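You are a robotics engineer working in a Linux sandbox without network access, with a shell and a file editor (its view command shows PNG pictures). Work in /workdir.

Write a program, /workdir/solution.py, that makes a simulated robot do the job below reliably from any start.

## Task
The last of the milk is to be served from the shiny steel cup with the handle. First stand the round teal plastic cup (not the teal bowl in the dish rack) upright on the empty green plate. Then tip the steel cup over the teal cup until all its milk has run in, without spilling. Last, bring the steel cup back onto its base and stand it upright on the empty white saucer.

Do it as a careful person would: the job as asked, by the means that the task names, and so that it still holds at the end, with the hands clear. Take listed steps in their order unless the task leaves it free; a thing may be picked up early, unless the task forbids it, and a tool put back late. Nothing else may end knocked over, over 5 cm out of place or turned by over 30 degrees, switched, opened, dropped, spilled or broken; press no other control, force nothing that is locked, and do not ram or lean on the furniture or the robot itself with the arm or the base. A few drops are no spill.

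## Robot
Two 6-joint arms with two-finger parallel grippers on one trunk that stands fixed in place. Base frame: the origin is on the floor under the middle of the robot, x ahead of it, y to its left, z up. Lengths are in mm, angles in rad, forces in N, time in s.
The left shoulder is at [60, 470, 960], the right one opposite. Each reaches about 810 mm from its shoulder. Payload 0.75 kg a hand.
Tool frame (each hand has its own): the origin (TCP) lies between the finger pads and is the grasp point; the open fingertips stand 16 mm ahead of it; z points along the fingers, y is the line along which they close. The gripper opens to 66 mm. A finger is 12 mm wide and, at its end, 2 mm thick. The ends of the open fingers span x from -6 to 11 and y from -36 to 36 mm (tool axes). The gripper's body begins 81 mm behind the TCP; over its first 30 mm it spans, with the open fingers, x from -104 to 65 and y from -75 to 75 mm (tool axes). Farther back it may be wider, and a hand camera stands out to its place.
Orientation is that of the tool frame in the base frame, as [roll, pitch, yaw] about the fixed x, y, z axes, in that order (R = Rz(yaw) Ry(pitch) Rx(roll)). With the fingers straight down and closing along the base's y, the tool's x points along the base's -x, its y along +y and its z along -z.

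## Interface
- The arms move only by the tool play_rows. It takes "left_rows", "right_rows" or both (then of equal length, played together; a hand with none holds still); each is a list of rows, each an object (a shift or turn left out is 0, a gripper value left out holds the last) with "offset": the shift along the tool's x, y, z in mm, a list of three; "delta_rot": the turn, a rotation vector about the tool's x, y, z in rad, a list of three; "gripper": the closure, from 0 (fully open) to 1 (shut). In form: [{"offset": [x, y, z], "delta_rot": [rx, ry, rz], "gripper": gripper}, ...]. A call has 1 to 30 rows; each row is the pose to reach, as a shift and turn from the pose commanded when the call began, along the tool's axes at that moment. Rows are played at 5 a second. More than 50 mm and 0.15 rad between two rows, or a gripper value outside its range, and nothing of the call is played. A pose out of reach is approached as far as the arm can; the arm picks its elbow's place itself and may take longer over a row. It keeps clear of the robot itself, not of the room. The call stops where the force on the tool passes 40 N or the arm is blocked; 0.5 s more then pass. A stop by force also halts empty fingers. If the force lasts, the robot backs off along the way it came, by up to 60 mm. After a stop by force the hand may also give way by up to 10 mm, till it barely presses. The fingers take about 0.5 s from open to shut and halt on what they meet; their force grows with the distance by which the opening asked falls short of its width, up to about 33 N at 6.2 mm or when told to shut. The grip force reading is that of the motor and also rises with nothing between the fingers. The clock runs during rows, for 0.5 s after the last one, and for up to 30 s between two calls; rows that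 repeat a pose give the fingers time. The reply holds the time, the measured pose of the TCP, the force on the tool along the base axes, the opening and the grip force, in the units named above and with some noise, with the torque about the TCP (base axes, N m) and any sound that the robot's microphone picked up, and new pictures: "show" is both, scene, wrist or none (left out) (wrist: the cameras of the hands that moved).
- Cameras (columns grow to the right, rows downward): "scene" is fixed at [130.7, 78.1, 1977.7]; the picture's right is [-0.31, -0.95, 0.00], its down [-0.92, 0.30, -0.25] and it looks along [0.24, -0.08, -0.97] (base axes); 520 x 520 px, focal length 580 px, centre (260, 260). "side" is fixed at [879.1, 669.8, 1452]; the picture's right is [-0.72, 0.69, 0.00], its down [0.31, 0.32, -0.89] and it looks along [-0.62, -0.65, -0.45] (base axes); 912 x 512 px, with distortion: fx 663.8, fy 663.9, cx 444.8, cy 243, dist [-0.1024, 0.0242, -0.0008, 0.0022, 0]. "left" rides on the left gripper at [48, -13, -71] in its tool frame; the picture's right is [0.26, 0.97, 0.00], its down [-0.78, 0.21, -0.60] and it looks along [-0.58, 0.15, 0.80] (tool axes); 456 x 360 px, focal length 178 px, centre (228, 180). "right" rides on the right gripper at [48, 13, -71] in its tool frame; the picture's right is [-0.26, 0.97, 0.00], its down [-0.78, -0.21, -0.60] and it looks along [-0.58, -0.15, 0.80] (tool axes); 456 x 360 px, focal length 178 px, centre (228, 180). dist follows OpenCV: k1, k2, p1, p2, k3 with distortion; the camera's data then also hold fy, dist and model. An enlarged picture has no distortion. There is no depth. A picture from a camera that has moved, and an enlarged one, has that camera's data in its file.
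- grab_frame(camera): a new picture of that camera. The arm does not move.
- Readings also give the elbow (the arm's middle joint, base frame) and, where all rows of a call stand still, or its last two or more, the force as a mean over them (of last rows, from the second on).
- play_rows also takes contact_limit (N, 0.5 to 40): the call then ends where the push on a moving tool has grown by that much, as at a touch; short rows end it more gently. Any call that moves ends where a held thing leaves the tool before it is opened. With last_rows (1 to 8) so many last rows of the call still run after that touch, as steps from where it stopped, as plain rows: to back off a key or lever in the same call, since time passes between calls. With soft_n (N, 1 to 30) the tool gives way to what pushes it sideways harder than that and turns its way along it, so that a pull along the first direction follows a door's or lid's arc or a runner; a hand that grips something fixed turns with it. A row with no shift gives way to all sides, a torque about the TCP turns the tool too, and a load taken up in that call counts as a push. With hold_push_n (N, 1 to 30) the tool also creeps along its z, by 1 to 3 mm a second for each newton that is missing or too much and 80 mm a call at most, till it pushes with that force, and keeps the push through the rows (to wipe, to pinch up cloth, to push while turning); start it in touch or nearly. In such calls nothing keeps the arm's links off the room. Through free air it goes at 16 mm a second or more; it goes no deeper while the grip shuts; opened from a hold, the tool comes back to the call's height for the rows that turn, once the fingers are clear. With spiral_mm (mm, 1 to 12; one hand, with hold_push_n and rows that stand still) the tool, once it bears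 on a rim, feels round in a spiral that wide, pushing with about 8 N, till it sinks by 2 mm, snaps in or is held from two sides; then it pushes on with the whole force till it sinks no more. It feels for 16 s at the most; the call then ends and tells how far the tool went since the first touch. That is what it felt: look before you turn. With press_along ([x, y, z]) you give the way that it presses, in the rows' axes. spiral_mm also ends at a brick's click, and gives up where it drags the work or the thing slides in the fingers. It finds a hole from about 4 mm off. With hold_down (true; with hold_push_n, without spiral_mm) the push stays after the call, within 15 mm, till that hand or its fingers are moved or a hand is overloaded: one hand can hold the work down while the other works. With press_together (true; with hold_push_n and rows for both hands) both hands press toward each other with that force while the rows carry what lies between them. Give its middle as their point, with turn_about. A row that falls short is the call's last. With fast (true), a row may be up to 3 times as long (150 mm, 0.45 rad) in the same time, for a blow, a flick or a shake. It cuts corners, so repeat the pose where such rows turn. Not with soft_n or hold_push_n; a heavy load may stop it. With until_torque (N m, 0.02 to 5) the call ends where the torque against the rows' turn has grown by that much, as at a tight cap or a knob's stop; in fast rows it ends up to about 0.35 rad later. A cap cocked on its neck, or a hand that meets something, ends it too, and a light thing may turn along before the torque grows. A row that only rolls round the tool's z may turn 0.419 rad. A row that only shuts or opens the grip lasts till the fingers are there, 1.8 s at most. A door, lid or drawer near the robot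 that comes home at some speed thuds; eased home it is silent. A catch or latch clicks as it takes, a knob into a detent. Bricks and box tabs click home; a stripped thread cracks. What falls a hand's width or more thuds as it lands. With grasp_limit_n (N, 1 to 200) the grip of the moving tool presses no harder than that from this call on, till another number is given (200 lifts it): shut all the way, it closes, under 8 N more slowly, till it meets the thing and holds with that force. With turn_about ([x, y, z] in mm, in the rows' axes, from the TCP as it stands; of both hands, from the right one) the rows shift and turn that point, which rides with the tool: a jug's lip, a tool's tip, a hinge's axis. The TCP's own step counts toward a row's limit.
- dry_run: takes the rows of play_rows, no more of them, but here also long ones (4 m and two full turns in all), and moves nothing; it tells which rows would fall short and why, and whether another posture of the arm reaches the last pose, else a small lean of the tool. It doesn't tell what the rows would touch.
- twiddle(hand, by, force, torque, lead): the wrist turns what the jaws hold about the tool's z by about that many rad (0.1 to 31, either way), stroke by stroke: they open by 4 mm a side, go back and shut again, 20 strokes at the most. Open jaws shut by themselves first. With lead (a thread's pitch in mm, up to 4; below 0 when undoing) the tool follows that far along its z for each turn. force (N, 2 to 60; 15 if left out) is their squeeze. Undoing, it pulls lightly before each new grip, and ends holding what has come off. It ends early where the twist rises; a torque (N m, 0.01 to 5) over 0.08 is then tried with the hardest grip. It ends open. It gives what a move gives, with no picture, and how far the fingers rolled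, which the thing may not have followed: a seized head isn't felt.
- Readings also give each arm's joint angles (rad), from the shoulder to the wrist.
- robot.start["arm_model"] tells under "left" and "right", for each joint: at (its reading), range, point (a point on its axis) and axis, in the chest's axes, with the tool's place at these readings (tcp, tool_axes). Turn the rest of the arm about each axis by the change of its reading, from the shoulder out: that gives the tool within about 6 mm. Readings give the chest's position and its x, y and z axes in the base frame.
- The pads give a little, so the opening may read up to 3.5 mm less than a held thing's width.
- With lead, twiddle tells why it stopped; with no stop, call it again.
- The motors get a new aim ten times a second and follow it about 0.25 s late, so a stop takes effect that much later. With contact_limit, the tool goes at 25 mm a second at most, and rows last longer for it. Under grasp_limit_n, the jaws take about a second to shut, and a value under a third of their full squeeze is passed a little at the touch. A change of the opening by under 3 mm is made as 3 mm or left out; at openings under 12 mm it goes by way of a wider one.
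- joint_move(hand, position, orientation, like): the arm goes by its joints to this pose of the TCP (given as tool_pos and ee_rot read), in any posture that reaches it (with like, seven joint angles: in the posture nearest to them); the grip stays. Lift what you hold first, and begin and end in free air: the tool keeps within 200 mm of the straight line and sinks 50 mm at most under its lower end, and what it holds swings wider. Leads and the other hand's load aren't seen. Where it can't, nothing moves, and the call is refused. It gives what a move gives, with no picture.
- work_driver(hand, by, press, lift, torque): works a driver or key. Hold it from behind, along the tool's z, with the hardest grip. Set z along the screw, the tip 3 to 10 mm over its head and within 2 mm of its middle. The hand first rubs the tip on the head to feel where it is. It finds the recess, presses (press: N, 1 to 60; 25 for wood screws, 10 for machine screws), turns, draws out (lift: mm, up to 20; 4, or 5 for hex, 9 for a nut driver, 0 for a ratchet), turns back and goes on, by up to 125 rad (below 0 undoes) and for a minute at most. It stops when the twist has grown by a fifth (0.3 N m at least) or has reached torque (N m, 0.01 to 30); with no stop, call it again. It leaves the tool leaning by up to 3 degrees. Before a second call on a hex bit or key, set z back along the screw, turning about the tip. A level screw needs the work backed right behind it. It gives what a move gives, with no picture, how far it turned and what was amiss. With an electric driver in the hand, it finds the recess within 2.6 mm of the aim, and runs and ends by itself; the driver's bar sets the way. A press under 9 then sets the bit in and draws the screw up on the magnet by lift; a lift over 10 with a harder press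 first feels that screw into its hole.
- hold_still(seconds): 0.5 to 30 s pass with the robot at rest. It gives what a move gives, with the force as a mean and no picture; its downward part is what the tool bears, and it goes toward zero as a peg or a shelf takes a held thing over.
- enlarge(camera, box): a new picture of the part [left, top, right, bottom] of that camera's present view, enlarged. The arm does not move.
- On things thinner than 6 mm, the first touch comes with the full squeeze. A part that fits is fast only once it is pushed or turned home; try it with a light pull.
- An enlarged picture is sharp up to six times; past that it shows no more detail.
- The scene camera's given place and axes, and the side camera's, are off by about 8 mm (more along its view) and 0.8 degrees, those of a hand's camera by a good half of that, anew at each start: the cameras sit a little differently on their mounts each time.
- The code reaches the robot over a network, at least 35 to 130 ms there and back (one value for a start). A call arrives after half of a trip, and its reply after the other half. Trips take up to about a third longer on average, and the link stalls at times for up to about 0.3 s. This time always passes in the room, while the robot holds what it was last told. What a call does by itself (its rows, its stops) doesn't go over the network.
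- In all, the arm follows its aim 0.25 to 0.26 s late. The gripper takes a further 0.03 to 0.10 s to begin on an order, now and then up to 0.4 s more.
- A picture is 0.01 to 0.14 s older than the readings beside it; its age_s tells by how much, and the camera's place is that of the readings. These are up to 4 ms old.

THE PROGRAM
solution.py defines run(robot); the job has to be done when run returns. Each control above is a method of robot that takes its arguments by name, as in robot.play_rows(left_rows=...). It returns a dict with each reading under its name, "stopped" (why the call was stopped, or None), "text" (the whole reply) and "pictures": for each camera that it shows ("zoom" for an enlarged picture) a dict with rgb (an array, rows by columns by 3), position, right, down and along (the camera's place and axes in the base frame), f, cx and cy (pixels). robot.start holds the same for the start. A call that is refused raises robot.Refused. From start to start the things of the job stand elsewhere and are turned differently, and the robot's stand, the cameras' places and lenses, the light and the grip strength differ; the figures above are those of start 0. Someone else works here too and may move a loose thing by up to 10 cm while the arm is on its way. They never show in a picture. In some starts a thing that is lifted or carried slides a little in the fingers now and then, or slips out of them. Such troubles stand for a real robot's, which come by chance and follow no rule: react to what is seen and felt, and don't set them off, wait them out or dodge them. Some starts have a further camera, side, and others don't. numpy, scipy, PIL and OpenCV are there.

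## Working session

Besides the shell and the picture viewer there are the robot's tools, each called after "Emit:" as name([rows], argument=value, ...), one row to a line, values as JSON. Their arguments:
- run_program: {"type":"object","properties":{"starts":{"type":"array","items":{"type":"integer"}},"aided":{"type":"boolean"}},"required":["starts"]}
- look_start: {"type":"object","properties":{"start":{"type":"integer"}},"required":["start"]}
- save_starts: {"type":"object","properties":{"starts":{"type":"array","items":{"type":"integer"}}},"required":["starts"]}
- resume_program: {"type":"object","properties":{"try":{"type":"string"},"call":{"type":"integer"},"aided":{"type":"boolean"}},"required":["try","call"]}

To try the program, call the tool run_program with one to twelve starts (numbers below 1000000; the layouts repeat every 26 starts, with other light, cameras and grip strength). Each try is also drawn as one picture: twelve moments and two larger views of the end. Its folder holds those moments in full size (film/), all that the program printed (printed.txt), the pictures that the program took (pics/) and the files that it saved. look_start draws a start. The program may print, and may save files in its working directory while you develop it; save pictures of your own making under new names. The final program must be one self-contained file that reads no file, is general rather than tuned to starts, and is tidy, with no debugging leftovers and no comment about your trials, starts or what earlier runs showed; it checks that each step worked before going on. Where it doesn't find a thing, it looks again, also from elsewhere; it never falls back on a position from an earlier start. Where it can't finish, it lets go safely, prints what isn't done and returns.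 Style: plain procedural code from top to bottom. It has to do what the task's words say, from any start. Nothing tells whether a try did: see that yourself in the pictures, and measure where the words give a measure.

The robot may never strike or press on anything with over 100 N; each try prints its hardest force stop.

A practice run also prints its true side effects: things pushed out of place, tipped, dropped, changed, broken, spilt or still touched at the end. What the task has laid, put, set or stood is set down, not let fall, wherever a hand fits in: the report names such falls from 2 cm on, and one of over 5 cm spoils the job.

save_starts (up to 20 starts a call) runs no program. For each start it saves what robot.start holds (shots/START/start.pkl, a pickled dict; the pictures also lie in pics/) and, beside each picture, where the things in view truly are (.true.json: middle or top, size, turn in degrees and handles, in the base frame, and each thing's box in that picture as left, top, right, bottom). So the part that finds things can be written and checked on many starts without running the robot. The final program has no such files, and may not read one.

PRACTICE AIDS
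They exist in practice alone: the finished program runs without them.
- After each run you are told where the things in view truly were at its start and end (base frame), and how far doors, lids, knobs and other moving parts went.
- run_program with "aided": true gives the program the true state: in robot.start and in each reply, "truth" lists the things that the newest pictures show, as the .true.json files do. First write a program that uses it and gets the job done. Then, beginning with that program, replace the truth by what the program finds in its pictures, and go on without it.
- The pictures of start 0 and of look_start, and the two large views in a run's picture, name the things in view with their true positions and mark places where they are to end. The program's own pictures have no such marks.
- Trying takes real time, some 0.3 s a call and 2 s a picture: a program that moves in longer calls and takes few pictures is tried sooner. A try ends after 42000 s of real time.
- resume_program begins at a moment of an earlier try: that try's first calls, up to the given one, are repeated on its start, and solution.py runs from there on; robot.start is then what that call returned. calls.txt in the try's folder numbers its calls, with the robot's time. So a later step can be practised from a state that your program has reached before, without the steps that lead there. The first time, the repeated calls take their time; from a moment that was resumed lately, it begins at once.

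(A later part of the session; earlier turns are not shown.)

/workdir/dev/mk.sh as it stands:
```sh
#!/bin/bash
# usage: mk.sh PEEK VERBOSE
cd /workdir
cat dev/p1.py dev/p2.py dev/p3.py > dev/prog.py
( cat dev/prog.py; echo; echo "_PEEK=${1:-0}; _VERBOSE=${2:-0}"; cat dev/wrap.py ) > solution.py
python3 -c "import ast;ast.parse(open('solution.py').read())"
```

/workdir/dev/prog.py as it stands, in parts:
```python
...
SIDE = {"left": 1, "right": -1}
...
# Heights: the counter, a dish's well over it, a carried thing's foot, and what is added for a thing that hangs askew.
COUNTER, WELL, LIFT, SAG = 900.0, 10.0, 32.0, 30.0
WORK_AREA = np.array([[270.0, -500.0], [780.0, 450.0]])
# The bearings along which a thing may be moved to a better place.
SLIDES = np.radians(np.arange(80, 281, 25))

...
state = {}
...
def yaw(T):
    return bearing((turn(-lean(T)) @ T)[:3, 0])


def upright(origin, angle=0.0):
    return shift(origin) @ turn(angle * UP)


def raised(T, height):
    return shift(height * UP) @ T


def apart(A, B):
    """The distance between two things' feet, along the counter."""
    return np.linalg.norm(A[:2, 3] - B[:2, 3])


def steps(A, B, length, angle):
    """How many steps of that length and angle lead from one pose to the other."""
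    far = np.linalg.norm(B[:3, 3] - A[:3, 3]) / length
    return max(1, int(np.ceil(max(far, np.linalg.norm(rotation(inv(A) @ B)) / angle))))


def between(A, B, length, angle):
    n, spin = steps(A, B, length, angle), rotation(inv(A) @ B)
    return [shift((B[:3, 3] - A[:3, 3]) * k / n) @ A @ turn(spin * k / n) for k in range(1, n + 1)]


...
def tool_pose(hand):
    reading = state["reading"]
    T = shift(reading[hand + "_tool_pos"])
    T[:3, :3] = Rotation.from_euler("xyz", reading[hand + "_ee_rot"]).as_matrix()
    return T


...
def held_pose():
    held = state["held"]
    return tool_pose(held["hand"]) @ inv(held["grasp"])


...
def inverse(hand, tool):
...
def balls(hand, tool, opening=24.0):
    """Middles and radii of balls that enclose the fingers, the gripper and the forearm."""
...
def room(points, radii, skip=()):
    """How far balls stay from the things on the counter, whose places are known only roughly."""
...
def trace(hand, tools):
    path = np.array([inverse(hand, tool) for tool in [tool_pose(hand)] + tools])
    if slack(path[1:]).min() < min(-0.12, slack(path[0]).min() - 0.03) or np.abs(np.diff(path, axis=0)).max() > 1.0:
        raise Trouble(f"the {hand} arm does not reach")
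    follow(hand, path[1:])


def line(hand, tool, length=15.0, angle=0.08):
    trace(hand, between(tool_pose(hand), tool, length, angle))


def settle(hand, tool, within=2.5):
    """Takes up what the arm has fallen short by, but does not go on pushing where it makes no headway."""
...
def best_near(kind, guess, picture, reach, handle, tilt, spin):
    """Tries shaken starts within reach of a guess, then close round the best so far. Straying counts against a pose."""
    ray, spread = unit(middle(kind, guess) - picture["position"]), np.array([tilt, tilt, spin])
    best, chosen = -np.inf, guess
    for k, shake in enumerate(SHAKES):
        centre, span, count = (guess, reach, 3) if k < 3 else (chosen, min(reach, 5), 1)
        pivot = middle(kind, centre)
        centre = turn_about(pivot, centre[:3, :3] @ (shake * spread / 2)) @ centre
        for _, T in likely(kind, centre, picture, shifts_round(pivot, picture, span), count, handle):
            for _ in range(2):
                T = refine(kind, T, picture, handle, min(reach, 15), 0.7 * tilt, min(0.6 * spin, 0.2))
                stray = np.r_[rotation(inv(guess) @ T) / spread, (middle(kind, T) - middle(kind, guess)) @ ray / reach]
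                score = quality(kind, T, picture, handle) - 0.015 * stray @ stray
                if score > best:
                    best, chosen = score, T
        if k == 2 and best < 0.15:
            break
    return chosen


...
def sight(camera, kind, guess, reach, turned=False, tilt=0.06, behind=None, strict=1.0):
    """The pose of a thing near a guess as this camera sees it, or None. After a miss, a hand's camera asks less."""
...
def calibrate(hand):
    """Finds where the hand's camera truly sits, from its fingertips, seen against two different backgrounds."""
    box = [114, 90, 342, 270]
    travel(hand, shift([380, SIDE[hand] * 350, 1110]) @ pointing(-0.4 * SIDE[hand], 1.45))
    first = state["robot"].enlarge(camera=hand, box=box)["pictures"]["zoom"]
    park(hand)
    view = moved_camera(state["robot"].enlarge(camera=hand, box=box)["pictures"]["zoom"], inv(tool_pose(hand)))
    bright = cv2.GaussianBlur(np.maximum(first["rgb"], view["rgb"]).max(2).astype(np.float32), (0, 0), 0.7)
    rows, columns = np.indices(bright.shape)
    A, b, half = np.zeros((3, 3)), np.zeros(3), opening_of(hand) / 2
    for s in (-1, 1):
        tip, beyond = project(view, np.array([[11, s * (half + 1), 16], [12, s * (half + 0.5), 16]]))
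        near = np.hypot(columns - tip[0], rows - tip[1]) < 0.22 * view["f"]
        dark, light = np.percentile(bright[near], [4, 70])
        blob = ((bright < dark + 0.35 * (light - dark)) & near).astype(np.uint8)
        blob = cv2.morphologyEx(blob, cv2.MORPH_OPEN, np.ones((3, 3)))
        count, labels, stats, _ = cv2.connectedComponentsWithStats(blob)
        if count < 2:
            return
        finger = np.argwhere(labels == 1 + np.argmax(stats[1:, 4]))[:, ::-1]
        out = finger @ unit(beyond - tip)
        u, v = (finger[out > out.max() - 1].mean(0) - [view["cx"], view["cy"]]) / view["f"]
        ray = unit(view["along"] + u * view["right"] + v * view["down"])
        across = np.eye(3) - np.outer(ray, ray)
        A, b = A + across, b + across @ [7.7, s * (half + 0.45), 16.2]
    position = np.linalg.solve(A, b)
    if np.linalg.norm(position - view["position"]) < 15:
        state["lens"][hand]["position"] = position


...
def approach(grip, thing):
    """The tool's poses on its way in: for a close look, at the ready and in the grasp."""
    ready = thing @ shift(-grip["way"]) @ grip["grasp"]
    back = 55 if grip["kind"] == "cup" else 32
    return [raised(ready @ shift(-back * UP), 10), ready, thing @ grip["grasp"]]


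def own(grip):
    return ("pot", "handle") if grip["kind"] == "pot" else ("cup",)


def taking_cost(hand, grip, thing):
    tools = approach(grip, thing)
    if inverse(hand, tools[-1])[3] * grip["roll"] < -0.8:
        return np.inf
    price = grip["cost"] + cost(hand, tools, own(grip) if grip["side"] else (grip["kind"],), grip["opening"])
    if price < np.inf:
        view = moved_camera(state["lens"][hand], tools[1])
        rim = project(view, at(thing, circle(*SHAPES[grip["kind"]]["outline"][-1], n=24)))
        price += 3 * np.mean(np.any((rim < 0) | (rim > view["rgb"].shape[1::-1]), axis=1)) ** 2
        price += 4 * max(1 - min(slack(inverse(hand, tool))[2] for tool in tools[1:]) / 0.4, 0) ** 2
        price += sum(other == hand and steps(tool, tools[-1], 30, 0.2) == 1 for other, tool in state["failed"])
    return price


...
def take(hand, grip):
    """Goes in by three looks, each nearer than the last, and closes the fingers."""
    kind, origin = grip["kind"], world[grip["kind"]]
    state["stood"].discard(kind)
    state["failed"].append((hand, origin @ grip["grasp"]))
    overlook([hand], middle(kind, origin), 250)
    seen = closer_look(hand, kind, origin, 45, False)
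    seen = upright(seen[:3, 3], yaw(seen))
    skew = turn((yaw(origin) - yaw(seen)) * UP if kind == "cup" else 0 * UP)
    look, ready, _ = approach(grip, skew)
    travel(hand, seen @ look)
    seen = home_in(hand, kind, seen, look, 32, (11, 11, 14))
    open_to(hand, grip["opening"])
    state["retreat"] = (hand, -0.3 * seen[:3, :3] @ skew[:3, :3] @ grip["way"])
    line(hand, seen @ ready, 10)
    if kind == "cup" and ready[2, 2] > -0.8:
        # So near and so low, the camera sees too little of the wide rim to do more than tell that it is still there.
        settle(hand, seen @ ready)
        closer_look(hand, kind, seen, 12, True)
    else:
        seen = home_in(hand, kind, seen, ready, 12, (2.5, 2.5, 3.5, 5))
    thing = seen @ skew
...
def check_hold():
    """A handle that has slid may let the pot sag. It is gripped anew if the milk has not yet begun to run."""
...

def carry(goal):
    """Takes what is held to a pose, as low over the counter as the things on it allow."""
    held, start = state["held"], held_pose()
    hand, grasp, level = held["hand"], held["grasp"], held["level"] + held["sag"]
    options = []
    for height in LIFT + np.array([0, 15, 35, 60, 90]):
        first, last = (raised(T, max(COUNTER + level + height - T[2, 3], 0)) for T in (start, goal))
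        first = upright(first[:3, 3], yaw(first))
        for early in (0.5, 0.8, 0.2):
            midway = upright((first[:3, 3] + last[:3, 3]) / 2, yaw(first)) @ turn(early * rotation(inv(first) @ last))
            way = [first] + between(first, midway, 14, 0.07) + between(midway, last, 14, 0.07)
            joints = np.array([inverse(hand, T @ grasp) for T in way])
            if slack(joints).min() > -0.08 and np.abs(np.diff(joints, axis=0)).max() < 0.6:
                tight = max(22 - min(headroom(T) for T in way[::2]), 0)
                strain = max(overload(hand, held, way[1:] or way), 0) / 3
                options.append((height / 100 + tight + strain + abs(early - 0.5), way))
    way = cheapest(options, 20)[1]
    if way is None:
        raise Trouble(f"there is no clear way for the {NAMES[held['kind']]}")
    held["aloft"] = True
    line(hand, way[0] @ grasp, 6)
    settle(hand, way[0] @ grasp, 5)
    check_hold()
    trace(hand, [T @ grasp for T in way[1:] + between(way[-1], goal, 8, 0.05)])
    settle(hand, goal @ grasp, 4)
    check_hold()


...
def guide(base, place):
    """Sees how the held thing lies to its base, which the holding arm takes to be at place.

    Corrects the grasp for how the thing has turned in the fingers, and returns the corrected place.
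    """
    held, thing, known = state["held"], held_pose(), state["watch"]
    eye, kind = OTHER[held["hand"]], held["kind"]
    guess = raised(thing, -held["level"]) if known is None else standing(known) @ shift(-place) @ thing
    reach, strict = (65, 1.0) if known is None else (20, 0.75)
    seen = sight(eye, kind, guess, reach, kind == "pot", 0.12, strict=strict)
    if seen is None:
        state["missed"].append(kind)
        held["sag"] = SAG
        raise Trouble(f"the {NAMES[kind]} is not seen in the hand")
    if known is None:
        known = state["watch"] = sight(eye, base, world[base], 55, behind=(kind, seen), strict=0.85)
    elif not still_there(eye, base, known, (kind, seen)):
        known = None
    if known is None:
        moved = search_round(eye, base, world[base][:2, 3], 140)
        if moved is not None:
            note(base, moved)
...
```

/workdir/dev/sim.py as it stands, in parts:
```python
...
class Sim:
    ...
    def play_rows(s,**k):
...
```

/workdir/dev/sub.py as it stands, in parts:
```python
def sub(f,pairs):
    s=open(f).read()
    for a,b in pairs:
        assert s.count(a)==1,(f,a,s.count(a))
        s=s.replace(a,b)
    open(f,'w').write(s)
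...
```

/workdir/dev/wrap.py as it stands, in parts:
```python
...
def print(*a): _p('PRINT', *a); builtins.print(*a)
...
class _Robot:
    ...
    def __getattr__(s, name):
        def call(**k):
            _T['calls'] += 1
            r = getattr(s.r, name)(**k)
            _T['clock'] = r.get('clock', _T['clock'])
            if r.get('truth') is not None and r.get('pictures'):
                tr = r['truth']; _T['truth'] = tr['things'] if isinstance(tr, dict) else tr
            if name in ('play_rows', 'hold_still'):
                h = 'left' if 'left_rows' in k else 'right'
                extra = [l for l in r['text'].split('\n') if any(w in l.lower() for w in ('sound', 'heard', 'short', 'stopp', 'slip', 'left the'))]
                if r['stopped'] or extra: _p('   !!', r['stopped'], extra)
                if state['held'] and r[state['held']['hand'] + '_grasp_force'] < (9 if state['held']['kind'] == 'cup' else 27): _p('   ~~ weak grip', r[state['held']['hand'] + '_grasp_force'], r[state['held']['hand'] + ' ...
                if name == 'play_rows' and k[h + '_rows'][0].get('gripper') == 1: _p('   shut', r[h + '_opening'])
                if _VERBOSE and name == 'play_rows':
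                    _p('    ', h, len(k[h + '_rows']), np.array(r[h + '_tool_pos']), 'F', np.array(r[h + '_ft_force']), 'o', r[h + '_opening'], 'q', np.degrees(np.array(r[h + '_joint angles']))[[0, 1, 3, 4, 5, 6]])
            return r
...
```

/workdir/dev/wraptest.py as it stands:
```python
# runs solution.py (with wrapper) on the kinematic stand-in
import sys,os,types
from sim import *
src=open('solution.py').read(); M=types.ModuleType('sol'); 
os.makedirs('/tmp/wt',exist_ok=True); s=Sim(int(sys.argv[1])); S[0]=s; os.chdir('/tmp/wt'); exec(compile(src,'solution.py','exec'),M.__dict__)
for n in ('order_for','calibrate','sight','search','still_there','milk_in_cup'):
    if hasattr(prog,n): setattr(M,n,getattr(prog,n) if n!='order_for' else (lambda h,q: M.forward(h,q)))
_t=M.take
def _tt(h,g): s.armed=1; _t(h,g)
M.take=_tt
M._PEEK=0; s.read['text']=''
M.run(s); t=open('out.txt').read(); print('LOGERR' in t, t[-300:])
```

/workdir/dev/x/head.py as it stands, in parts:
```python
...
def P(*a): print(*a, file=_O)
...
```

```bash
cd /workdir && export OMP_NUM_THREADS=1 PYTHONPATH=$PYTHONPATH:dev && cat > dev/x/x21.py <<'EOF'

def run(robot):
    state.update(robot=robot, reading=robot.start, held=None); hand = 'right'
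    state["drift"] = {h: np.array([0., 1, 0, 0, 0, 0]) for h in SIDE}
    r = robot.start; P(r['text'][:900])
    P(np.degrees(inverse(hand, tool_pose(hand))))
    for k in range(3):
        r = state['reading'] = robot.play_rows(right_rows=[{'gripper': 0}] * 2)
        P(r['stopped'], r['right_tool_pos'], r['right_ft_force'], r['right_moment'], r['right_opening'], np.degrees(inverse(hand, tool_pose(hand))))
    print(open('out.txt').read())
EOF
cat dev/prog.py dev/x/head.py dev/x/x21.py > solution.py
```

```text
(no output)
```

Emit:
resume_program(try="054_start155", call=31, aided=true)

```text
start 155: the program ran to its end; ended at 45 s after 3 calls; force stops 1, the hardest at 40 N; side effects: none; picture: runs/058_start155/film.png
truly, at the start (base frame, mm): plastic cup middle [651.0, -190.0, 925.0], turned 169.0 degrees; bread plate middle [371.0, -252.0, 911.0], turned -7.0 degrees; milk pot middle [547.0, 36.0, 942.0], turned 150.0 degrees; saucer middle [366.0, 210.0, 911.0], turned 103.0 degrees; pestle middle [620.0, 580.0, 970.0], turned -90.0 degrees; strawberry middle [625.0, 414.0, 917.0], turned -91.0 degrees; fruit dish middle [640.0, 410.0, 921.0], turned -90.0 degrees; wiping cloth middle [564.0, 250.0, 901.0], its own corners [[516.0, 351.0, 901.0], [514.0, 153.0, 901.0], [519.0, 150.0, 903.0], [517.0, 349.0, 904.0]], 53% lying open
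truly, at the end (base frame, mm): plastic cup middle [663.0, -119.0, 925.0], turned 170.0 degrees; bread plate middle [371.0, -252.0, 911.0], turned -7.0 degrees; milk pot middle [547.0, 36.0, 942.0], turned 150.0 degrees; saucer middle [366.0, 210.0, 911.0], turned 103.0 degrees; pestle middle [620.0, 580.0, 970.0], turned -90.0 degrees; strawberry middle [625.0, 414.0, 917.0], turned -91.0 degrees; milk jug middle [657.0, 240.0, 960.0], turned 0.0 degrees; fruit dish middle [640.0, 410.0, 921.0], turned -90.0 degrees; wiping cloth middle [564.0, 250.0, 901.0], its own corners [[516.0, 351.0, 901.0], [514.0, 153.0, 901.0], [519.0, 150.0, 903.0], [517.0, 349.0, 904.0]], 53% lying open; strawberry middle [657.0, 410.0, 920.0], turned -90.0 degrees
truly, parts that move: cutlery unit top drawer slides from 0 (shut) to 576 (open) mm: 0 at the start, 0 to 0 on the way, 0 at the end
clock: 41.5
left_tool_pos: [298.7, 469.3, 1158.9]
left_ee_rot: [3.14, 0.377, -3.14]
left_ft_force: [3.4, 1.0, 1.4]
left_moment: [-0.01, 0.11, -0.04]
left_opening: 66.1
left_grasp_force: 0.0
left_joint angles: [0.007, -0.588, 0.0, 1.812, -0.003, 1.543, 0.007]
left_elbow: [-56.9, 470.9, 1242.9]
right_tool_pos: [611.6, -154.3, 1055.7]
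right_ee_rot: [-2.957, 0.552, -2.225]
right_ft_force: [15.4, 8.2, 0.8]
right_moment: [0.07, 0.03, 0.04]
right_opening: 30.1
right_grasp_force: 0.1
right_joint angles: [0.508, 0.675, 0.0, 0.672, 0.038, 1.218, -0.36]
right_elbow: [265.1, -355.9, 1157.1]
right joints allow a turn about the tool's z of: [3.316, -2.618]
chest position: [-0.1, -0.0, 959.9]
chest axes: [[1.0, 0.0, 0.0], [0.0, 1.0, 0.0], [0.0, 0.0, 1.0]]
[ 29.1  38.5  38.9   2.2  69.5 -20.5]
stopped in row 2 (right hand): the force on the tool passed its limit at 40 N (the readings are from after the stop); the commanded pose is now the measured one [610.9, -154.5, 1059.7] [-17.0, -9.4, -8.2] [0.14, -0.31, -0.03] 66.1 [ 29.1  38.2  38.7   2.4  69.7 -20.6]
None [610.9, -154.5, 1060.0] [-15.4, -7.9, -8.4] [0.15, -0.33, -0.04] 66.1 [ 29.1  38.2  38.6   2.4  69.8 -20.6]
None [611.0, -154.5, 1060.2] [-13.0, -6.5, -6.9] [0.14, -0.31, -0.01] 66.1 [ 29.1  38.3  38.5   2.4  69.9 -20.6]
```

```bash
cd /workdir && export OMP_NUM_THREADS=1 PYTHONPATH=$PYTHONPATH:dev && cat > dev/u1.py <<'EOF'
from sub import sub
sub('dev/p1.py', [
('''COUNTER, WELL, LIFT, SAG = 900.0, 10.0, 32.0, 30.0
''', '''COUNTER, WELL, LIFT, SAG = 900.0, 10.0, 32.0, 30.0
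# The most that a carried thing rises in one row, so that it neither jerks nor sloshes.
RISE = 1.6
'''),
])
sub('dev/p2.py', [
('box = [114, 90, 342, 270]', 'box = [95, 75, 361, 285]'),
('< 0.22 * view["f"]', '< 0.3 * view["f"]'),
('view["position"]) < 15:', 'view["position"]) < 30:'),
])
sub('dev/p3.py', [
('''        price += sum(other == hand''', '''        price += 2 * max(1 - min(room(*balls(hand, tool), own(grip)) for tool in tools) / 30, 0) ** 2
        price += sum(other == hand'''),
('''    look, ready, _ = approach(grip, skew)
''', '''    look, ready, _ = approach(grip, skew)
    for _ in range(3):
        if room(*balls(hand, seen @ look, 66.0), own(grip)) < 30:
            look = raised(look, 10)
'''),
('''def carry(goal):
    """Takes what is held to a pose, as low over the counter as the things on it allow."""
''', '''def lift(goal):
    """Raises what is held a little at a time, as the arm takes up its weight, and feels that the grip still holds."""
    held = state["held"]
    held["aloft"] = True
    for _ in range(steps(held_pose(), goal, 5 * RISE, 0.1) + 6):
        way = between(held_pose(), goal, RISE, 0.02)
        if len(way) < 4:
            return
        trace(held["hand"], [T @ held["grasp"] for T in way[:5]])
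        check_hold()


def carry(goal):
    """Takes what is held to a pose, as low over the counter as the things on it allow."""
'''),
('''        first = upright(first[:3, 3], yaw(first))
''', '''        first = upright(first[:3, 3], yaw(first))
        pace = np.clip(RISE * apart(first, last) / max(last[2, 3] - first[2, 3], 1), RISE, 14)
'''),
('between(first, midway, 14, 0.07) + between(midway, last, 14, 0.07)', 'between(first, midway, pace, 0.07) + between(midway, last, pace, 0.07)'),
('''    held["aloft"] = True
    line(hand, way[0] @ grasp, 6)
    settle(hand, way[0] @ grasp, 5)
    check_hold()
    trace(hand, [T @ grasp for T in way[1:] + between(way[-1], goal, 8, 0.05)])
    settle(hand, goal @ grasp, 4)
    check_hold()
''', '''    lift(way[0])
    way = way[1:] + between(way[-1], goal, 8, 0.05)
    for k in range(0, len(way), 16):
        trace(hand, [T @ grasp for T in way[k:k + 16]])
        check_hold()
    settle(hand, goal @ grasp, 4)
'''),
('''    seen = sight(eye, kind, guess, reach, kind == "pot", 0.12, strict=strict)
    if seen is None:
        state["missed"].append(kind)
        held["sag"] = SAG
''', '''    for _ in range(2):
        seen = sight(eye, kind, guess, reach, kind == "pot", 0.12, strict=strict)
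        if seen is not None:
            break
        state["missed"].append(kind)
    else:
        held["sag"] = SAG
'''),
])
sub('dev/wrap.py', [("< (9 if state['held']['kind'] == 'cup' else 27)", "< (7 if state['held']['kind'] == 'cup' else 15)")])
EOF
python3 dev/u1.py && dev/mk.sh 1 0 && awk 'length > 120' dev/prog.py; time python3 dev/sim.py "range(26)" 2>&1 | cut -c1-170
```

```text
 0 220s cpu 5 tilt 121 opp 56 bur 373 cloth 82 near [47, 52, 26] slack 0.16@4 <p71 e84 w63> r:cup <p49 e54 w63 rel56 d595> l:potH pull2(2,84) <p19 e103 w45 rel140 d595> l
 1 211s cpu 5 tilt 121 opp 46 bur 434 cloth 141 near [149, 73, 28] slack 0.18@4 <p58 e55 w55> r:cup <p52 e52 w54 rel25 d644> l:pot(136,84) <p19 e118 w32 rel118 d544> l:po
 2 205s cpu 4 tilt 121 opp 47 bur 436 cloth 133 near [148, 75, 28] slack 0.18@4 <p58 e56 w56> r:cup <p52 e55 w53 rel11 d639> l:pot(92,-48) <p19 e81 w28 rel-128 d688> r:po
 3 207s cpu 5 tilt 121 opp 50 bur 399 cloth 999 near [111, 26] slack 0.03@4 <p71 e59 w66> r:cup <p49 e70 w38 rel91 d628> r:potH pull2(2,24) <p19 e98 w24 rel115 d628> r:po
 4 177s cpu 3 tilt 121 opp 63 bur 459 cloth 142 near [144, 87, 26] slack 0.00@4 <p71 e66 w64> r:cup <p19 e65 w61 rel162 d684> r:potH pull15 DONE
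 5 209s cpu 4 tilt 121 opp 45 bur 435 cloth 111 near [24, 78, 26] slack -0.04@4 <p71 e73 w60> r:cup <p28 e46 w38 rel-58 d688> l:potH pull44(44,-84) <p19 e77 w49 rel-146 d
 6 179s cpu 2 tilt 121 opp 49 bur 364 cloth 999 near [97, 29] slack 0.02@4 <p39 e51 w39> r:cup <p19 e120 w30 rel122 d546> l:potH DONE
 7 213s cpu 5 tilt 121 opp 48 bur 385 cloth 999 near [109, 26] slack 0.05@4 <p71 e63 w65> r:cup <p52 e62 w60 rel23 d610> r:pot(136,84) <p19 e110 w31 rel120 d578> r:potH D
 8 217s cpu 5 tilt 121 opp 35 bur 427 cloth 999 near [95, 28] slack 0.03@2 <p58 e60 w64> r:cup <p52 e49 w58 rel5 d647> r:pot(201,120) <p19 e113 w27 rel107 d562> r:potH DO
 9 173s cpu 3 tilt 121 opp 52 bur 379 cloth 999 near [65, 26] slack 0.05@4 <p71 e59 w66> r:cup <p19 e98 w43 rel139 d615> r:potH DONE
10 229s cpu 5 tilt 121 opp 53 bur 404 cloth 999 near [105, 26] slack -0.11@4 <p71 e62 w74> r:cup <p19 e93 w15 rel99 d640> r:potH [the right arm does not reach the white s
11 214s cpu 5 tilt 121 opp 48 bur 428 cloth 141 near [85, 97, 26] slack -0.06@4 <p71 e64 w72> r:cup <p36 e45 w32 rel-86 d715> l:potH pull45(45,-36) <p19 e84 w23 rel-124 d
12 212s cpu 4 tilt 121 opp 44 bur 423 cloth 56 near [118, 93, 26] slack 0.12@0 <p71 e55 w69> r:cup <p60 e61 w77 rel22 d565> l:pot(45,84) <p19 e103 w26 rel109 d601> l:potH
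13 210s cpu 5 tilt 121 opp 38 bur 370 cloth 999 near [63, 26] slack -0.10@4 <p71 e97 w52> r:cup <p44 e50 w54 rel11 d662> l:pot(92,96) <p19 e110 w23 rel111 d582> l:potH DO
14 175s cpu 2 tilt 121 opp 61 bur 411 cloth 999 near [73, 26] slack -0.04@4 <p71 e67 w63> r:cup <p19 e97 w23 rel107 d627> l:potH DONE
15 176s cpu 3 tilt 121 opp 58 bur 390 cloth 999 near [119, 29] slack -0.05@4 <p49 e61 w45> r:cup <p19 e96 w52 rel-147 d604> l:potH DONE
16 212s cpu 5 tilt 121 opp 41 bur 362 cloth 999 near [135, 26] slack 0.05@4 <p71 e61 w69> r:cup <p52 e56 w51 rel-45 d638> r:pot(48,-72) <p19 e106 w28 rel-117 d595> r:potH
17 177s cpu 3 tilt 121 opp 48 bur 448 cloth 128 near [163, 76, 26] slack 0.00@4 <p71 e57 w67> r:cup <p19 e70 w35 rel134 d712> r:potH pull15 DONE
18 180s cpu 2 tilt 121 opp 56 bur 431 cloth 999 near [82, 26] slack -0.11@4 <p71 e65 w65> r:cup <p19 e90 w23 rel-108 d648> l:potH DONE
19 309s cpu 9 tilt 121 opp 45 bur 444 cloth 999 near [72, 26] slack -0.05@4 <p71 e61 w65> r:cup <p28 e43 w27 rel-72 d722> r:potH pull47(47,-48) <p19 e77 w30 rel-123 d692>
20 212s cpu 5 tilt 121 opp 49 bur 450 cloth 999 near [54, 26] slack -0.03@4 <p71 e65 w65> r:cup <p44 e49 w53 rel106 d645> l:pot(47,96) <p19 e75 w24 rel111 d695> r:potH DO
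21 220s cpu 5 tilt 121 opp 41 bur 462 cloth 999 near [62, 26] slack -0.00@4 <p71 e72 w61> r:cup <p52 e56 w56 rel-3 d633> r:pot(202,-120) <p19 e130 w41 rel-138 d497> r:pot
22 205s cpu 4 tilt 121 opp 55 bur 448 cloth 104 near [73, 69, 29] slack 0.07@4 <p49 e59 w49> r:cup <p49 e64 w41 rel88 d638> l:potH pull2(2,36) <p19 e97 w25 rel124 d638> l
23 173s cpu 3 tilt 121 opp 56 bur 449 cloth 120 near [37, 68, 26] slack 0.06@4 <p71 e69 w65> r:cup <p19 e73 w46 rel-143 d691> l:potH DONE
24 216s cpu 4 tilt 121 opp 40 bur 410 cloth 79 near [36, 56, 29] slack 0.00@4 <p49 e50 w47> r:cup <p49 e51 w68 rel49 d582> l:potH pull3(3,60) <p19 e110 w22 rel109 d583> l
25 305s cpu 9 tilt 121 opp 49 bur 444 cloth 999 near [72, 28] slack -0.03@4 <p58 e58 w59> r:cup <p36 e49 w34 rel-78 d698> r:potH pull2(2,-48) <p19 e78 w24 rel-126 d698> r
real	1m52.296s
user	1m51.988s
sys	0m0.050s
```

```bash
cd /workdir; export OMP_NUM_THREADS=1 PYTHONPATH=$PYTHONPATH:dev; dev/mk.sh 1 0; python3 dev/wraptest.py 3 2>&1 | tail -5; wc -l dev/prog.py; cat dev/p1.py
```

```text
[   0.0 c102]    shut 0
[   0.0 c104] clear_hands 
[   0.0 c106] PRINT Done: the milk is in the teal cup on the green plate, and the steel cup stands on the saucer.
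[   0.0 c106] end; pictures 0

1492 dev/prog.py
"""Serves the last of the milk.

The teal cup is carried by its rim to the green plate. The steel cup (the "pot") is turned, if need be, till its
handle is at hand, taken with one finger through the handle, emptied low over the teal cup and stood on the saucer.
Things are found by fitting their outlines to pictures, and the free hand's camera guides the working hand.
After each step, and after anything that goes wrong, the hands are cleared and the next step follows from a new look.
Poses are 4 x 4 matrices in mm and rad. A grasp is the tool's pose in the axes of the thing that it holds.
"""
import cv2
import numpy as np
from scipy.spatial.transform import Rotation

X, Y, UP = np.eye(3)
OTHER = {"left": "right", "right": "left"}
SIDE = {"left": 1, "right": -1}

# The arms: waist, shoulder, elbow, forearm roll, wrist pitch, wrist roll. The wrist is never let come straight.
SHOULDER = {"left": np.array([60.0, 470.0, 960.0]), "right": np.array([60.0, -470.0, 960.0])}
UPPER_ARM, FOREARM, HAND, CRANK = 305.94, 300.0, 200.0, 0.1974
LOWEST = np.array([-1.65, -1.1, 0.52, -2.85, 0.2, -2.9])
HIGHEST = np.array([1.65, 1.15, 2.55, 2.85, 2.05, 2.9])
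# The shoulder lifts the pot only while its burden, the mean reach of all the weight that it bears, is under this.
STRENGTH = 460.0
# Balls (x, y, z, radius; tool axes) that enclose the gripper behind its fingers, and one finger's corners.
GRIPPER = np.array([[0, y, -98, 26] for y in (-52, -26, 0, 26, 52)]
                   + [[-82, 0, -112, 32], [-45, 0, -118, 22], [48, 13, -80, 17], [48, -13, -80, 17],
                      [0, 0, -140, 36], [0, 0, -172, 34], [0, 0, -200, 40]], float)
FINGER = np.array([[8, 0, 16], [-3, 0, 16], [8, 2, 16], [-3, 2, 16], [19, 6, -43], [19, 25, -43],
                   [-28, 25, -56], [-28, 7, -56], [26, 7, -56], [26, 27, -56]], float)

# Heights: the counter, a dish's well over it, a carried thing's foot, and what is added for a thing that hangs askew.
COUNTER, WELL, LIFT, SAG = 900.0, 10.0, 32.0, 30.0
# The most that a carried thing rises in one row, so that it neither jerks nor sloshes.
RISE = 1.6
WORK_AREA = np.array([[270.0, -500.0], [780.0, 450.0]])
# The bearings along which a thing may be moved to a better place.
SLIDES = np.radians(np.arange(80, 281, 25))

# The things. outline: (radius, height) of the wall; rings: (radius, height, sign of the edge); paint: the mix of
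# red, green and blue in which the thing stands out; sign: 0 where it may be lighter or darker than what is round it;
# sure: the least quality of a fit; inset: where its colour is checked; size: the radius of a ball that holds it.
SHAPES = {
    "cup": {"outline": [(23.5, 0), (43.5, 24), (48.8, 51)], "rings": [(46.0, 51, 1)], "oval": 1.026,
            "paint": (-0.7, 0, 0.6), "sign": 1, "sure": 0.6, "inset": 0.92, "size": 58},
    "plate": {"outline": [(60, 9), (90, 21), (89.5, 23)], "rings": [(80.3, 22, 1), (84.4, 23, -1)], "oval": 1.0,
              "paint": (-0.5, 1, -0.5), "sign": 1, "sure": 0.36, "inset": 0.75, "size": 92},
    "saucer": {"outline": [(45, 9), (70, 21), (69.5, 23)], "rings": [(65.2, 22.5, -1), (63.0, 22, 1)], "oval": 1.0,
               "paint": (0.5, 0.5, 0), "sign": 1, "sure": 0.4, "inset": 0.82, "size": 72},
    "pot": {"outline": [(37, 0), (42, 39), (30, 85)], "rings": [(30, 85, 0), (28.3, 85, -1)], "oval": 1.0,
            "paint": (0.33, 0.34, 0.33), "sign": 0, "sure": 0.5, "inset": 0.85, "size": 88},
}
NAMES = {"cup": "teal cup", "plate": "green plate", "saucer": "white saucer", "pot": "steel cup"}
# How far a cup may stand from the middle of its dish.
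LEEWAY = {"cup": 30.0, "pot": 18.0}
HANDLE = np.array([[31, 0, 78], [73.8, 0, 71.7], [69.2, 0, 34.5], [39, 0, 22.5]])
HANDLE_RADIUS = 3.8
# The fingers' faces spread toward the palm, so the deeper the handle lies between them, the further they shut:
# the opening on a handle that lies well, its change for each mm of depth, and the opening on nothing.
SEATED, SPREAD, EMPTY = 5.5, 0.17, 0.8
# How the fingers go through the handle: their swing off square, and their pitch, to pour and only to turn the pot.
SWINGS = (-0.36, -0.23, -0.1, 0.03, 0.16)
POURING_PITCH, TURNING_PITCHES = 0.33, (0.36, 0.48, 0.62, 0.85)
# Rim grips: the hand's slant along the wall (degrees); the fingertips' depth, radius and lead; what the grip costs.
RIM_GRIPS = {"cup": [(0, 22, 47, 0, 0), (15, 20, 47, 6, 0.05), (30, 18, 46.5, 11, 0.2), (40, 17, 45.5, 16, 0.4),
                     (50, 16, 44, 23, 0.6), (58, 15, 38.5, 35, 0.8)],
             "pot": [(0, 22, 28, 0, 0), (15, 20, 28, 6, 0.05), (27, 18, 26, 12, 0.25), (36, 15, 25, 16, 0.8),
                     (44, 12, 24, 20, 2.5), (51, 9, 24, 20, 5)]}
# The small turns about its three axes from which a thing's fit is begun.
SHAKES = np.array([[0, 0, 0], [1, 1, 1], [-1, -1, -1], [0, 0, 0], [1, -1, 1], [-1, 1, -1],
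                   [-1, -1, 1], [1, 1, -1], [-1, 1, 1], [1, -1, -1], [0, 0, 0]])

# Pouring. Stages: the pot's tilt (degrees), its gap over the cup's rim, and the rows that it takes to get there.
LIP, LIP_AHEAD = np.array([-29.0, 0, 85]), 6.0
POUR = [(0, 38, 0), (42, 24, 18), (56, 12, 10), (66, 8, 7), (86, 7, 12), (102, 8, 10), (121, 18, 12)]

# What is known of the robot and of the job so far, and the pose in which each thing was last seen.
state = {}
world = {}


class Trouble(Exception):
    """A step did not work out."""


class Stopped(Trouble):
    """A move was cut short."""


# ---------------------------------------------------------------- poses

def unit(v):
    return v / np.linalg.norm(v)


def shift(v):
    T = np.eye(4)
    T[:3, 3] = v
    return T


def turn(v):
    T = np.eye(4)
    T[:3, :3] = cv2.Rodrigues(np.asarray(v, float))[0]
    return T


def turn_about(point, v):
    return shift(point) @ turn(v) @ shift(-point)


def frame(origin, z, y):
    T = shift(origin)
    z = unit(z)
    y = unit(y - z * (y @ z))
    T[:3, :3] = np.column_stack([np.cross(y, z), y, z])
    return T


def inv(T):
    return np.linalg.inv(T)


def at(T, points):
    return points @ T[:3, :3].T + T[:3, 3]


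def rotation(T):
    return Rotation.from_matrix(T[:3, :3]).as_rotvec()


def bearing(v):
    return np.arctan2(v[1], v[0])


def compass(angle):
    return np.array([np.cos(angle), np.sin(angle), 0.0])


def lean(T):
    """The turn that tips the vertical onto the pose's z."""
    axis = np.cross(UP, T[:3, 2])
    return axis * np.arccos(np.clip(T[2, 2], -1, 1)) / max(np.linalg.norm(axis), 1e-9)


def tilt_of(T):
    return np.degrees(np.linalg.norm(lean(T)))


def standing(T):
    """The pose without its turn about its own axis."""
    return shift(T[:3, 3]) @ turn(lean(T))


def yaw(T):
    return bearing((turn(-lean(T)) @ T)[:3, 0])


def upright(origin, angle=0.0):
    return shift(origin) @ turn(angle * UP)


def raised(T, height):
    return shift(height * UP) @ T


def apart(A, B):
    """The distance between two things' feet, along the counter."""
    return np.linalg.norm(A[:2, 3] - B[:2, 3])


def steps(A, B, length, angle):
    """How many steps of that length and angle lead from one pose to the other."""
    far = np.linalg.norm(B[:3, 3] - A[:3, 3]) / length
    return max(1, int(np.ceil(max(far, np.linalg.norm(rotation(inv(A) @ B)) / angle))))


def between(A, B, length, angle):
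    n, spin = steps(A, B, length, angle), rotation(inv(A) @ B)
    return [shift((B[:3, 3] - A[:3, 3]) * k / n) @ A @ turn(spin * k / n) for k in range(1, n + 1)]


def pointing(heading, pitch):
    """The tool's axes with the fingers along that heading, pitched down, and the hand's camera under them."""
    return turn(heading * UP) @ turn((pitch + np.pi / 2) * Y)


# ---------------------------------------------------------------- the arms' geometry

def tool_pose(hand):
    reading = state["reading"]
    T = shift(reading[hand + "_tool_pos"])
    T[:3, :3] = Rotation.from_euler("xyz", reading[hand + "_ee_rot"]).as_matrix()
    return T


def opening_of(hand):
    return state["reading"][hand + "_opening"]


def held_pose():
    held = state["held"]
    return tool_pose(held["hand"]) @ inv(held["grasp"])


def forward(hand, q):
    slope = q[1] + q[2] - np.pi / 2
    elbow = UPPER_ARM * np.array([np.sin(q[1] + CRANK), 0, np.cos(q[1] + CRANK)])
    wrist = upright(SHOULDER[hand], q[0]) @ shift(elbow) @ turn(slope * Y) @ shift(FOREARM * X)
    return wrist @ turn(q[3] * X) @ turn(q[4] * Y) @ turn(q[5] * X) @ shift(HAND * X) @ turn(np.pi / 2 * Y)


def inverse(hand, tool):
    wrist = tool[:3, 3] - HAND * tool[:3, 2] - SHOULDER[hand]
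    d = np.clip(np.linalg.norm(wrist), 50, UPPER_ARM + FOREARM - 0.01)
    waist, rise = bearing(wrist), np.arctan2(wrist[2], np.hypot(wrist[0], wrist[1]))
    shoulder = np.pi / 2 - rise - CRANK - np.arccos((UPPER_ARM ** 2 + d * d - FOREARM ** 2) / (2 * UPPER_ARM * d))
    slope = np.arccos((FOREARM ** 2 + d * d - UPPER_ARM ** 2) / (2 * FOREARM * d)) - rise
    M = turn(-slope * Y) @ turn(-waist * UP) @ tool @ turn(-np.pi / 2 * Y)
    return np.array([waist, shoulder, slope + np.pi / 2 - shoulder, np.arctan2(M[1, 0], -M[2, 0]),
                     np.arccos(np.clip(M[0, 0], -1, 1)), np.arctan2(M[0, 1], M[0, 2])])


def slack(q):
    return np.minimum(q - LOWEST, HIGHEST - q)


def burden(hand, tool, pot):
    q = inverse(hand, tool)
    reaches = (np.array([at(tool, -HAND * UP), tool[:3, 3], pot[:3, 3]]) - SHOULDER[hand]) @ compass(q[0])
    return 0.38 * UPPER_ARM * np.sin(q[1] + CRANK) + reaches @ [0.35, 0.15, 0.12]


def overload(hand, grip, things):
    """By how much the shoulder's burden passes its strength, at the worst of these poses of the held thing."""
    if grip["kind"] == "cup":
        return -np.inf
    return max(burden(hand, T @ grip["grasp"], T) for T in things) - state["strength"]


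def balls(hand, tool, opening=24.0):
    """Middles and radii of balls that enclose the fingers, the gripper and the forearm."""
    q = inverse(hand, tool)
    fingers = [[0, s * (opening / 2 + r / 2), z, r] for s in (-1, 1) for z, r in ((8, 9), (-15, 14), (-45, 24))]
    near = np.vstack([fingers, GRIPPER])
    wrist = tool[:3, 3] - HAND * tool[:3, 2]
    elbow = SHOULDER[hand] + UPPER_ARM * (np.sin(q[1] + CRANK) * compass(q[0]) + np.cos(q[1] + CRANK) * UP)
    arm = wrist + np.linspace(0.2, 1, 5)[:, None] * (elbow - wrist)
    return np.vstack([at(tool, near[:, :3]), arm]), np.r_[near[:, 3], np.full(5, 36.0)]


def circle(radius, height, oval=1.0, n=72):
    a = np.arange(n) * 2 * np.pi / n
    return np.stack([radius * oval * np.cos(a), radius / oval * np.sin(a), np.full(n, float(height))], 1)


def skin(kind, n=72):
    return np.vstack([circle(r, z, SHAPES[kind]["oval"], n) for r, z in SHAPES[kind]["outline"]])


def room(points, radii, skip=()):
    """How far balls stay from the things on the counter, whose places are known only roughly."""
    posts = [(T[:3, 3], SHAPES[kind]["outline"][1][0] + 12, T[2, 3] + SHAPES[kind]["outline"][-1][1])
             for kind, T in world.items() if kind not in skip]
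    if "pot" in world and "handle" not in skip:
        posts += [(at(world["pot"], r * X), 9, world["pot"][2, 3] + 83) for r in (40, 55, 70)]
    least = np.inf
    for middle, radius, top in posts:
        out, over = np.linalg.norm(points[:, :2] - middle[:2], axis=1) - radius, points[:, 2] - top
        gap = np.hypot(np.maximum(out, 0), np.maximum(over, 0)) + np.minimum(np.maximum(out, over), 0)
        least = min(least, np.min(gap - radii))
    return least


def body_room(kind, T):
    """How far the cup or the pot would stay from the other things in this pose."""
    if kind == "cup":
        return room(at(T, skin("cup", 12)), 0, ("cup",))
    return room(at(T, np.vstack([skin("pot", 12), HANDLE])), 0, ("pot", "handle"))


def clearance(hand, tool, skip=(), opening=24.0):
    """How far the arm stays from the counter, the things on it and the other arm."""
    points, radii = balls(hand, tool, opening)
    others, other_radii = balls(OTHER[hand], tool_pose(OTHER[hand]), 66.0)
    arms = np.min(np.linalg.norm(points[:, None] - others, axis=2) - radii[:, None] - other_radii) - 25
    return min(room(points, radii, skip), np.min(points[:, 2] - radii) - COUNTER, arms)


def cost(hand, tools, skip=(), opening=24.0):
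    """How awkward these poses are: 0 with room to spare at every joint and all round, infinite where one can't be."""
    qs = np.array([inverse(hand, tool) for tool in tools])
    spare = slack(qs).min(0)
    if spare.min() < -0.06 or np.abs(np.diff(qs, axis=0)).max(initial=0) > 2.0:
        return np.inf
    free = min(clearance(hand, tool, skip, opening) for tool in tools)
    if free < 5:
        return np.inf
    return np.sum(np.maximum(1 - spare / 0.25, 0) ** 2) + 8 * (spare.min() < 0) + max(1 - free / 25, 0) ** 2


def cheapest(options, limit=np.inf):
    """Of (cost, choice) pairs, the one with the least cost; (infinity, None) if none stays under the limit."""
    return min((o for o in options if o[0] < limit), key=lambda o: o[0], default=(np.inf, None))


# ---------------------------------------------------------------- moving

def play(hand, rows, **options):
    """Plays rows. A stop by force with the shoulder near its limit shows that it is weaker than was thought."""
    reply = state["reading"] = state["robot"].play_rows(**{hand + "_rows": rows}, **options)
    if reply["stopped"]:
        state["drift"][hand] = np.array([0.0, 1, 0, 0, 0, 0])
        if state["held"] and "force" in reply["stopped"] and overload(hand, state["held"], [held_pose()]) > -15:
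            state["strength"] -= 10
        raise Stopped(f"the {hand} arm was stopped: {reply['stopped']}")


def order_for(hand, q):
    """What to ask for so that the joints come to q: each trails by its friction, the shoulder more when reaching."""
    reach = np.linalg.norm(forward(hand, q)[:2, 3] - SHOULDER[hand][:2])
    trail = np.radians([0.12, 0.2 + 0.0013 * reach, 0.36, 0.15, 0.18, 0.18])
    return forward(hand, q + trail * (state["drift"][hand] - [0, 1, 0, 0, 0, 0]))


def follow(hand, path):
    """Moves through a list of joint angles, five a second; each call starts anew from where the arm has got to."""
    path = list(path)
    while path:
        q = inverse(hand, tool_pose(hand))
        first = last = order_for(hand, q)
        rows = []
        while path and len(rows) < 25:
            state["drift"][hand] = np.clip(state["drift"][hand] + (path[0] - q) / 0.002, -1, 1)
            q = path.pop(0)
            for last in between(last, order_for(hand, q), 45, 0.14):
                move = inv(first) @ last
                rows.append({"offset": move[:3, 3].tolist(), "delta_rot": rotation(move).tolist()})
        play(hand, rows[:30])


def trace(hand, tools):
    path = np.array([inverse(hand, tool) for tool in [tool_pose(hand)] + tools])
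    if slack(path[1:]).min() < min(-0.12, slack(path[0]).min() - 0.03) or np.abs(np.diff(path, axis=0)).max() > 1.0:
        raise Trouble(f"the {hand} arm does not reach")
    follow(hand, path[1:])


def line(hand, tool, length=15.0, angle=0.08):
    trace(hand, between(tool_pose(hand), tool, length, angle))


def settle(hand, tool, within=2.5):
    """Takes up what the arm has fallen short by, but does not go on pushing where it makes no headway."""
    for _ in range(4):
        before = tool_pose(hand)
        if steps(before, tool, within, 0.02) == 1:
            return
        line(hand, tool, 5.0)
        if steps(before, tool_pose(hand), 1.0, 0.008) == 1:
            return


def travel(hand, tool):
    """Takes the empty hand through free air by its joints, over the top if the direct way is not clear."""
    start, goal = inverse(hand, tool_pose(hand)), inverse(hand, tool)
    ends = min(clearance(hand, T, opening=66.0) for T in (tool_pose(hand), tool))
    options = []
    for lift in (0.0, 0.12, 0.25, 0.4):
        up = np.array([0, -lift, 0, 0, 0, 0])
        path = [start]
        for q in (start + up, goal + up, goal):
            n = int(np.ceil(np.max(np.abs(q - path[-1]) / [0.06, 0.06, 0.07, 0.14, 0.12, 0.14])))
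            path += list(np.linspace(path[-1], q, n + 1)[1:])
        free = min(clearance(hand, forward(hand, q), opening=66.0) for q in path)
        options.append((lift + max(min(40, ends - 3) - free, 0), path[1:]))
    follow(hand, cheapest(options)[1])


def park(hand):
    """Takes the hand aside, out of the scene camera's way."""
    tool = shift([300, SIDE[hand] * 470, 1160]) @ pointing(0, 1.2)
    if steps(tool_pose(hand), tool, 60, 0.5) > 1:
        travel(hand, tool)


def open_to(hand, opening, **options):
    play(hand, [{"gripper": 1 - opening / 66}] * 2, **options)
```

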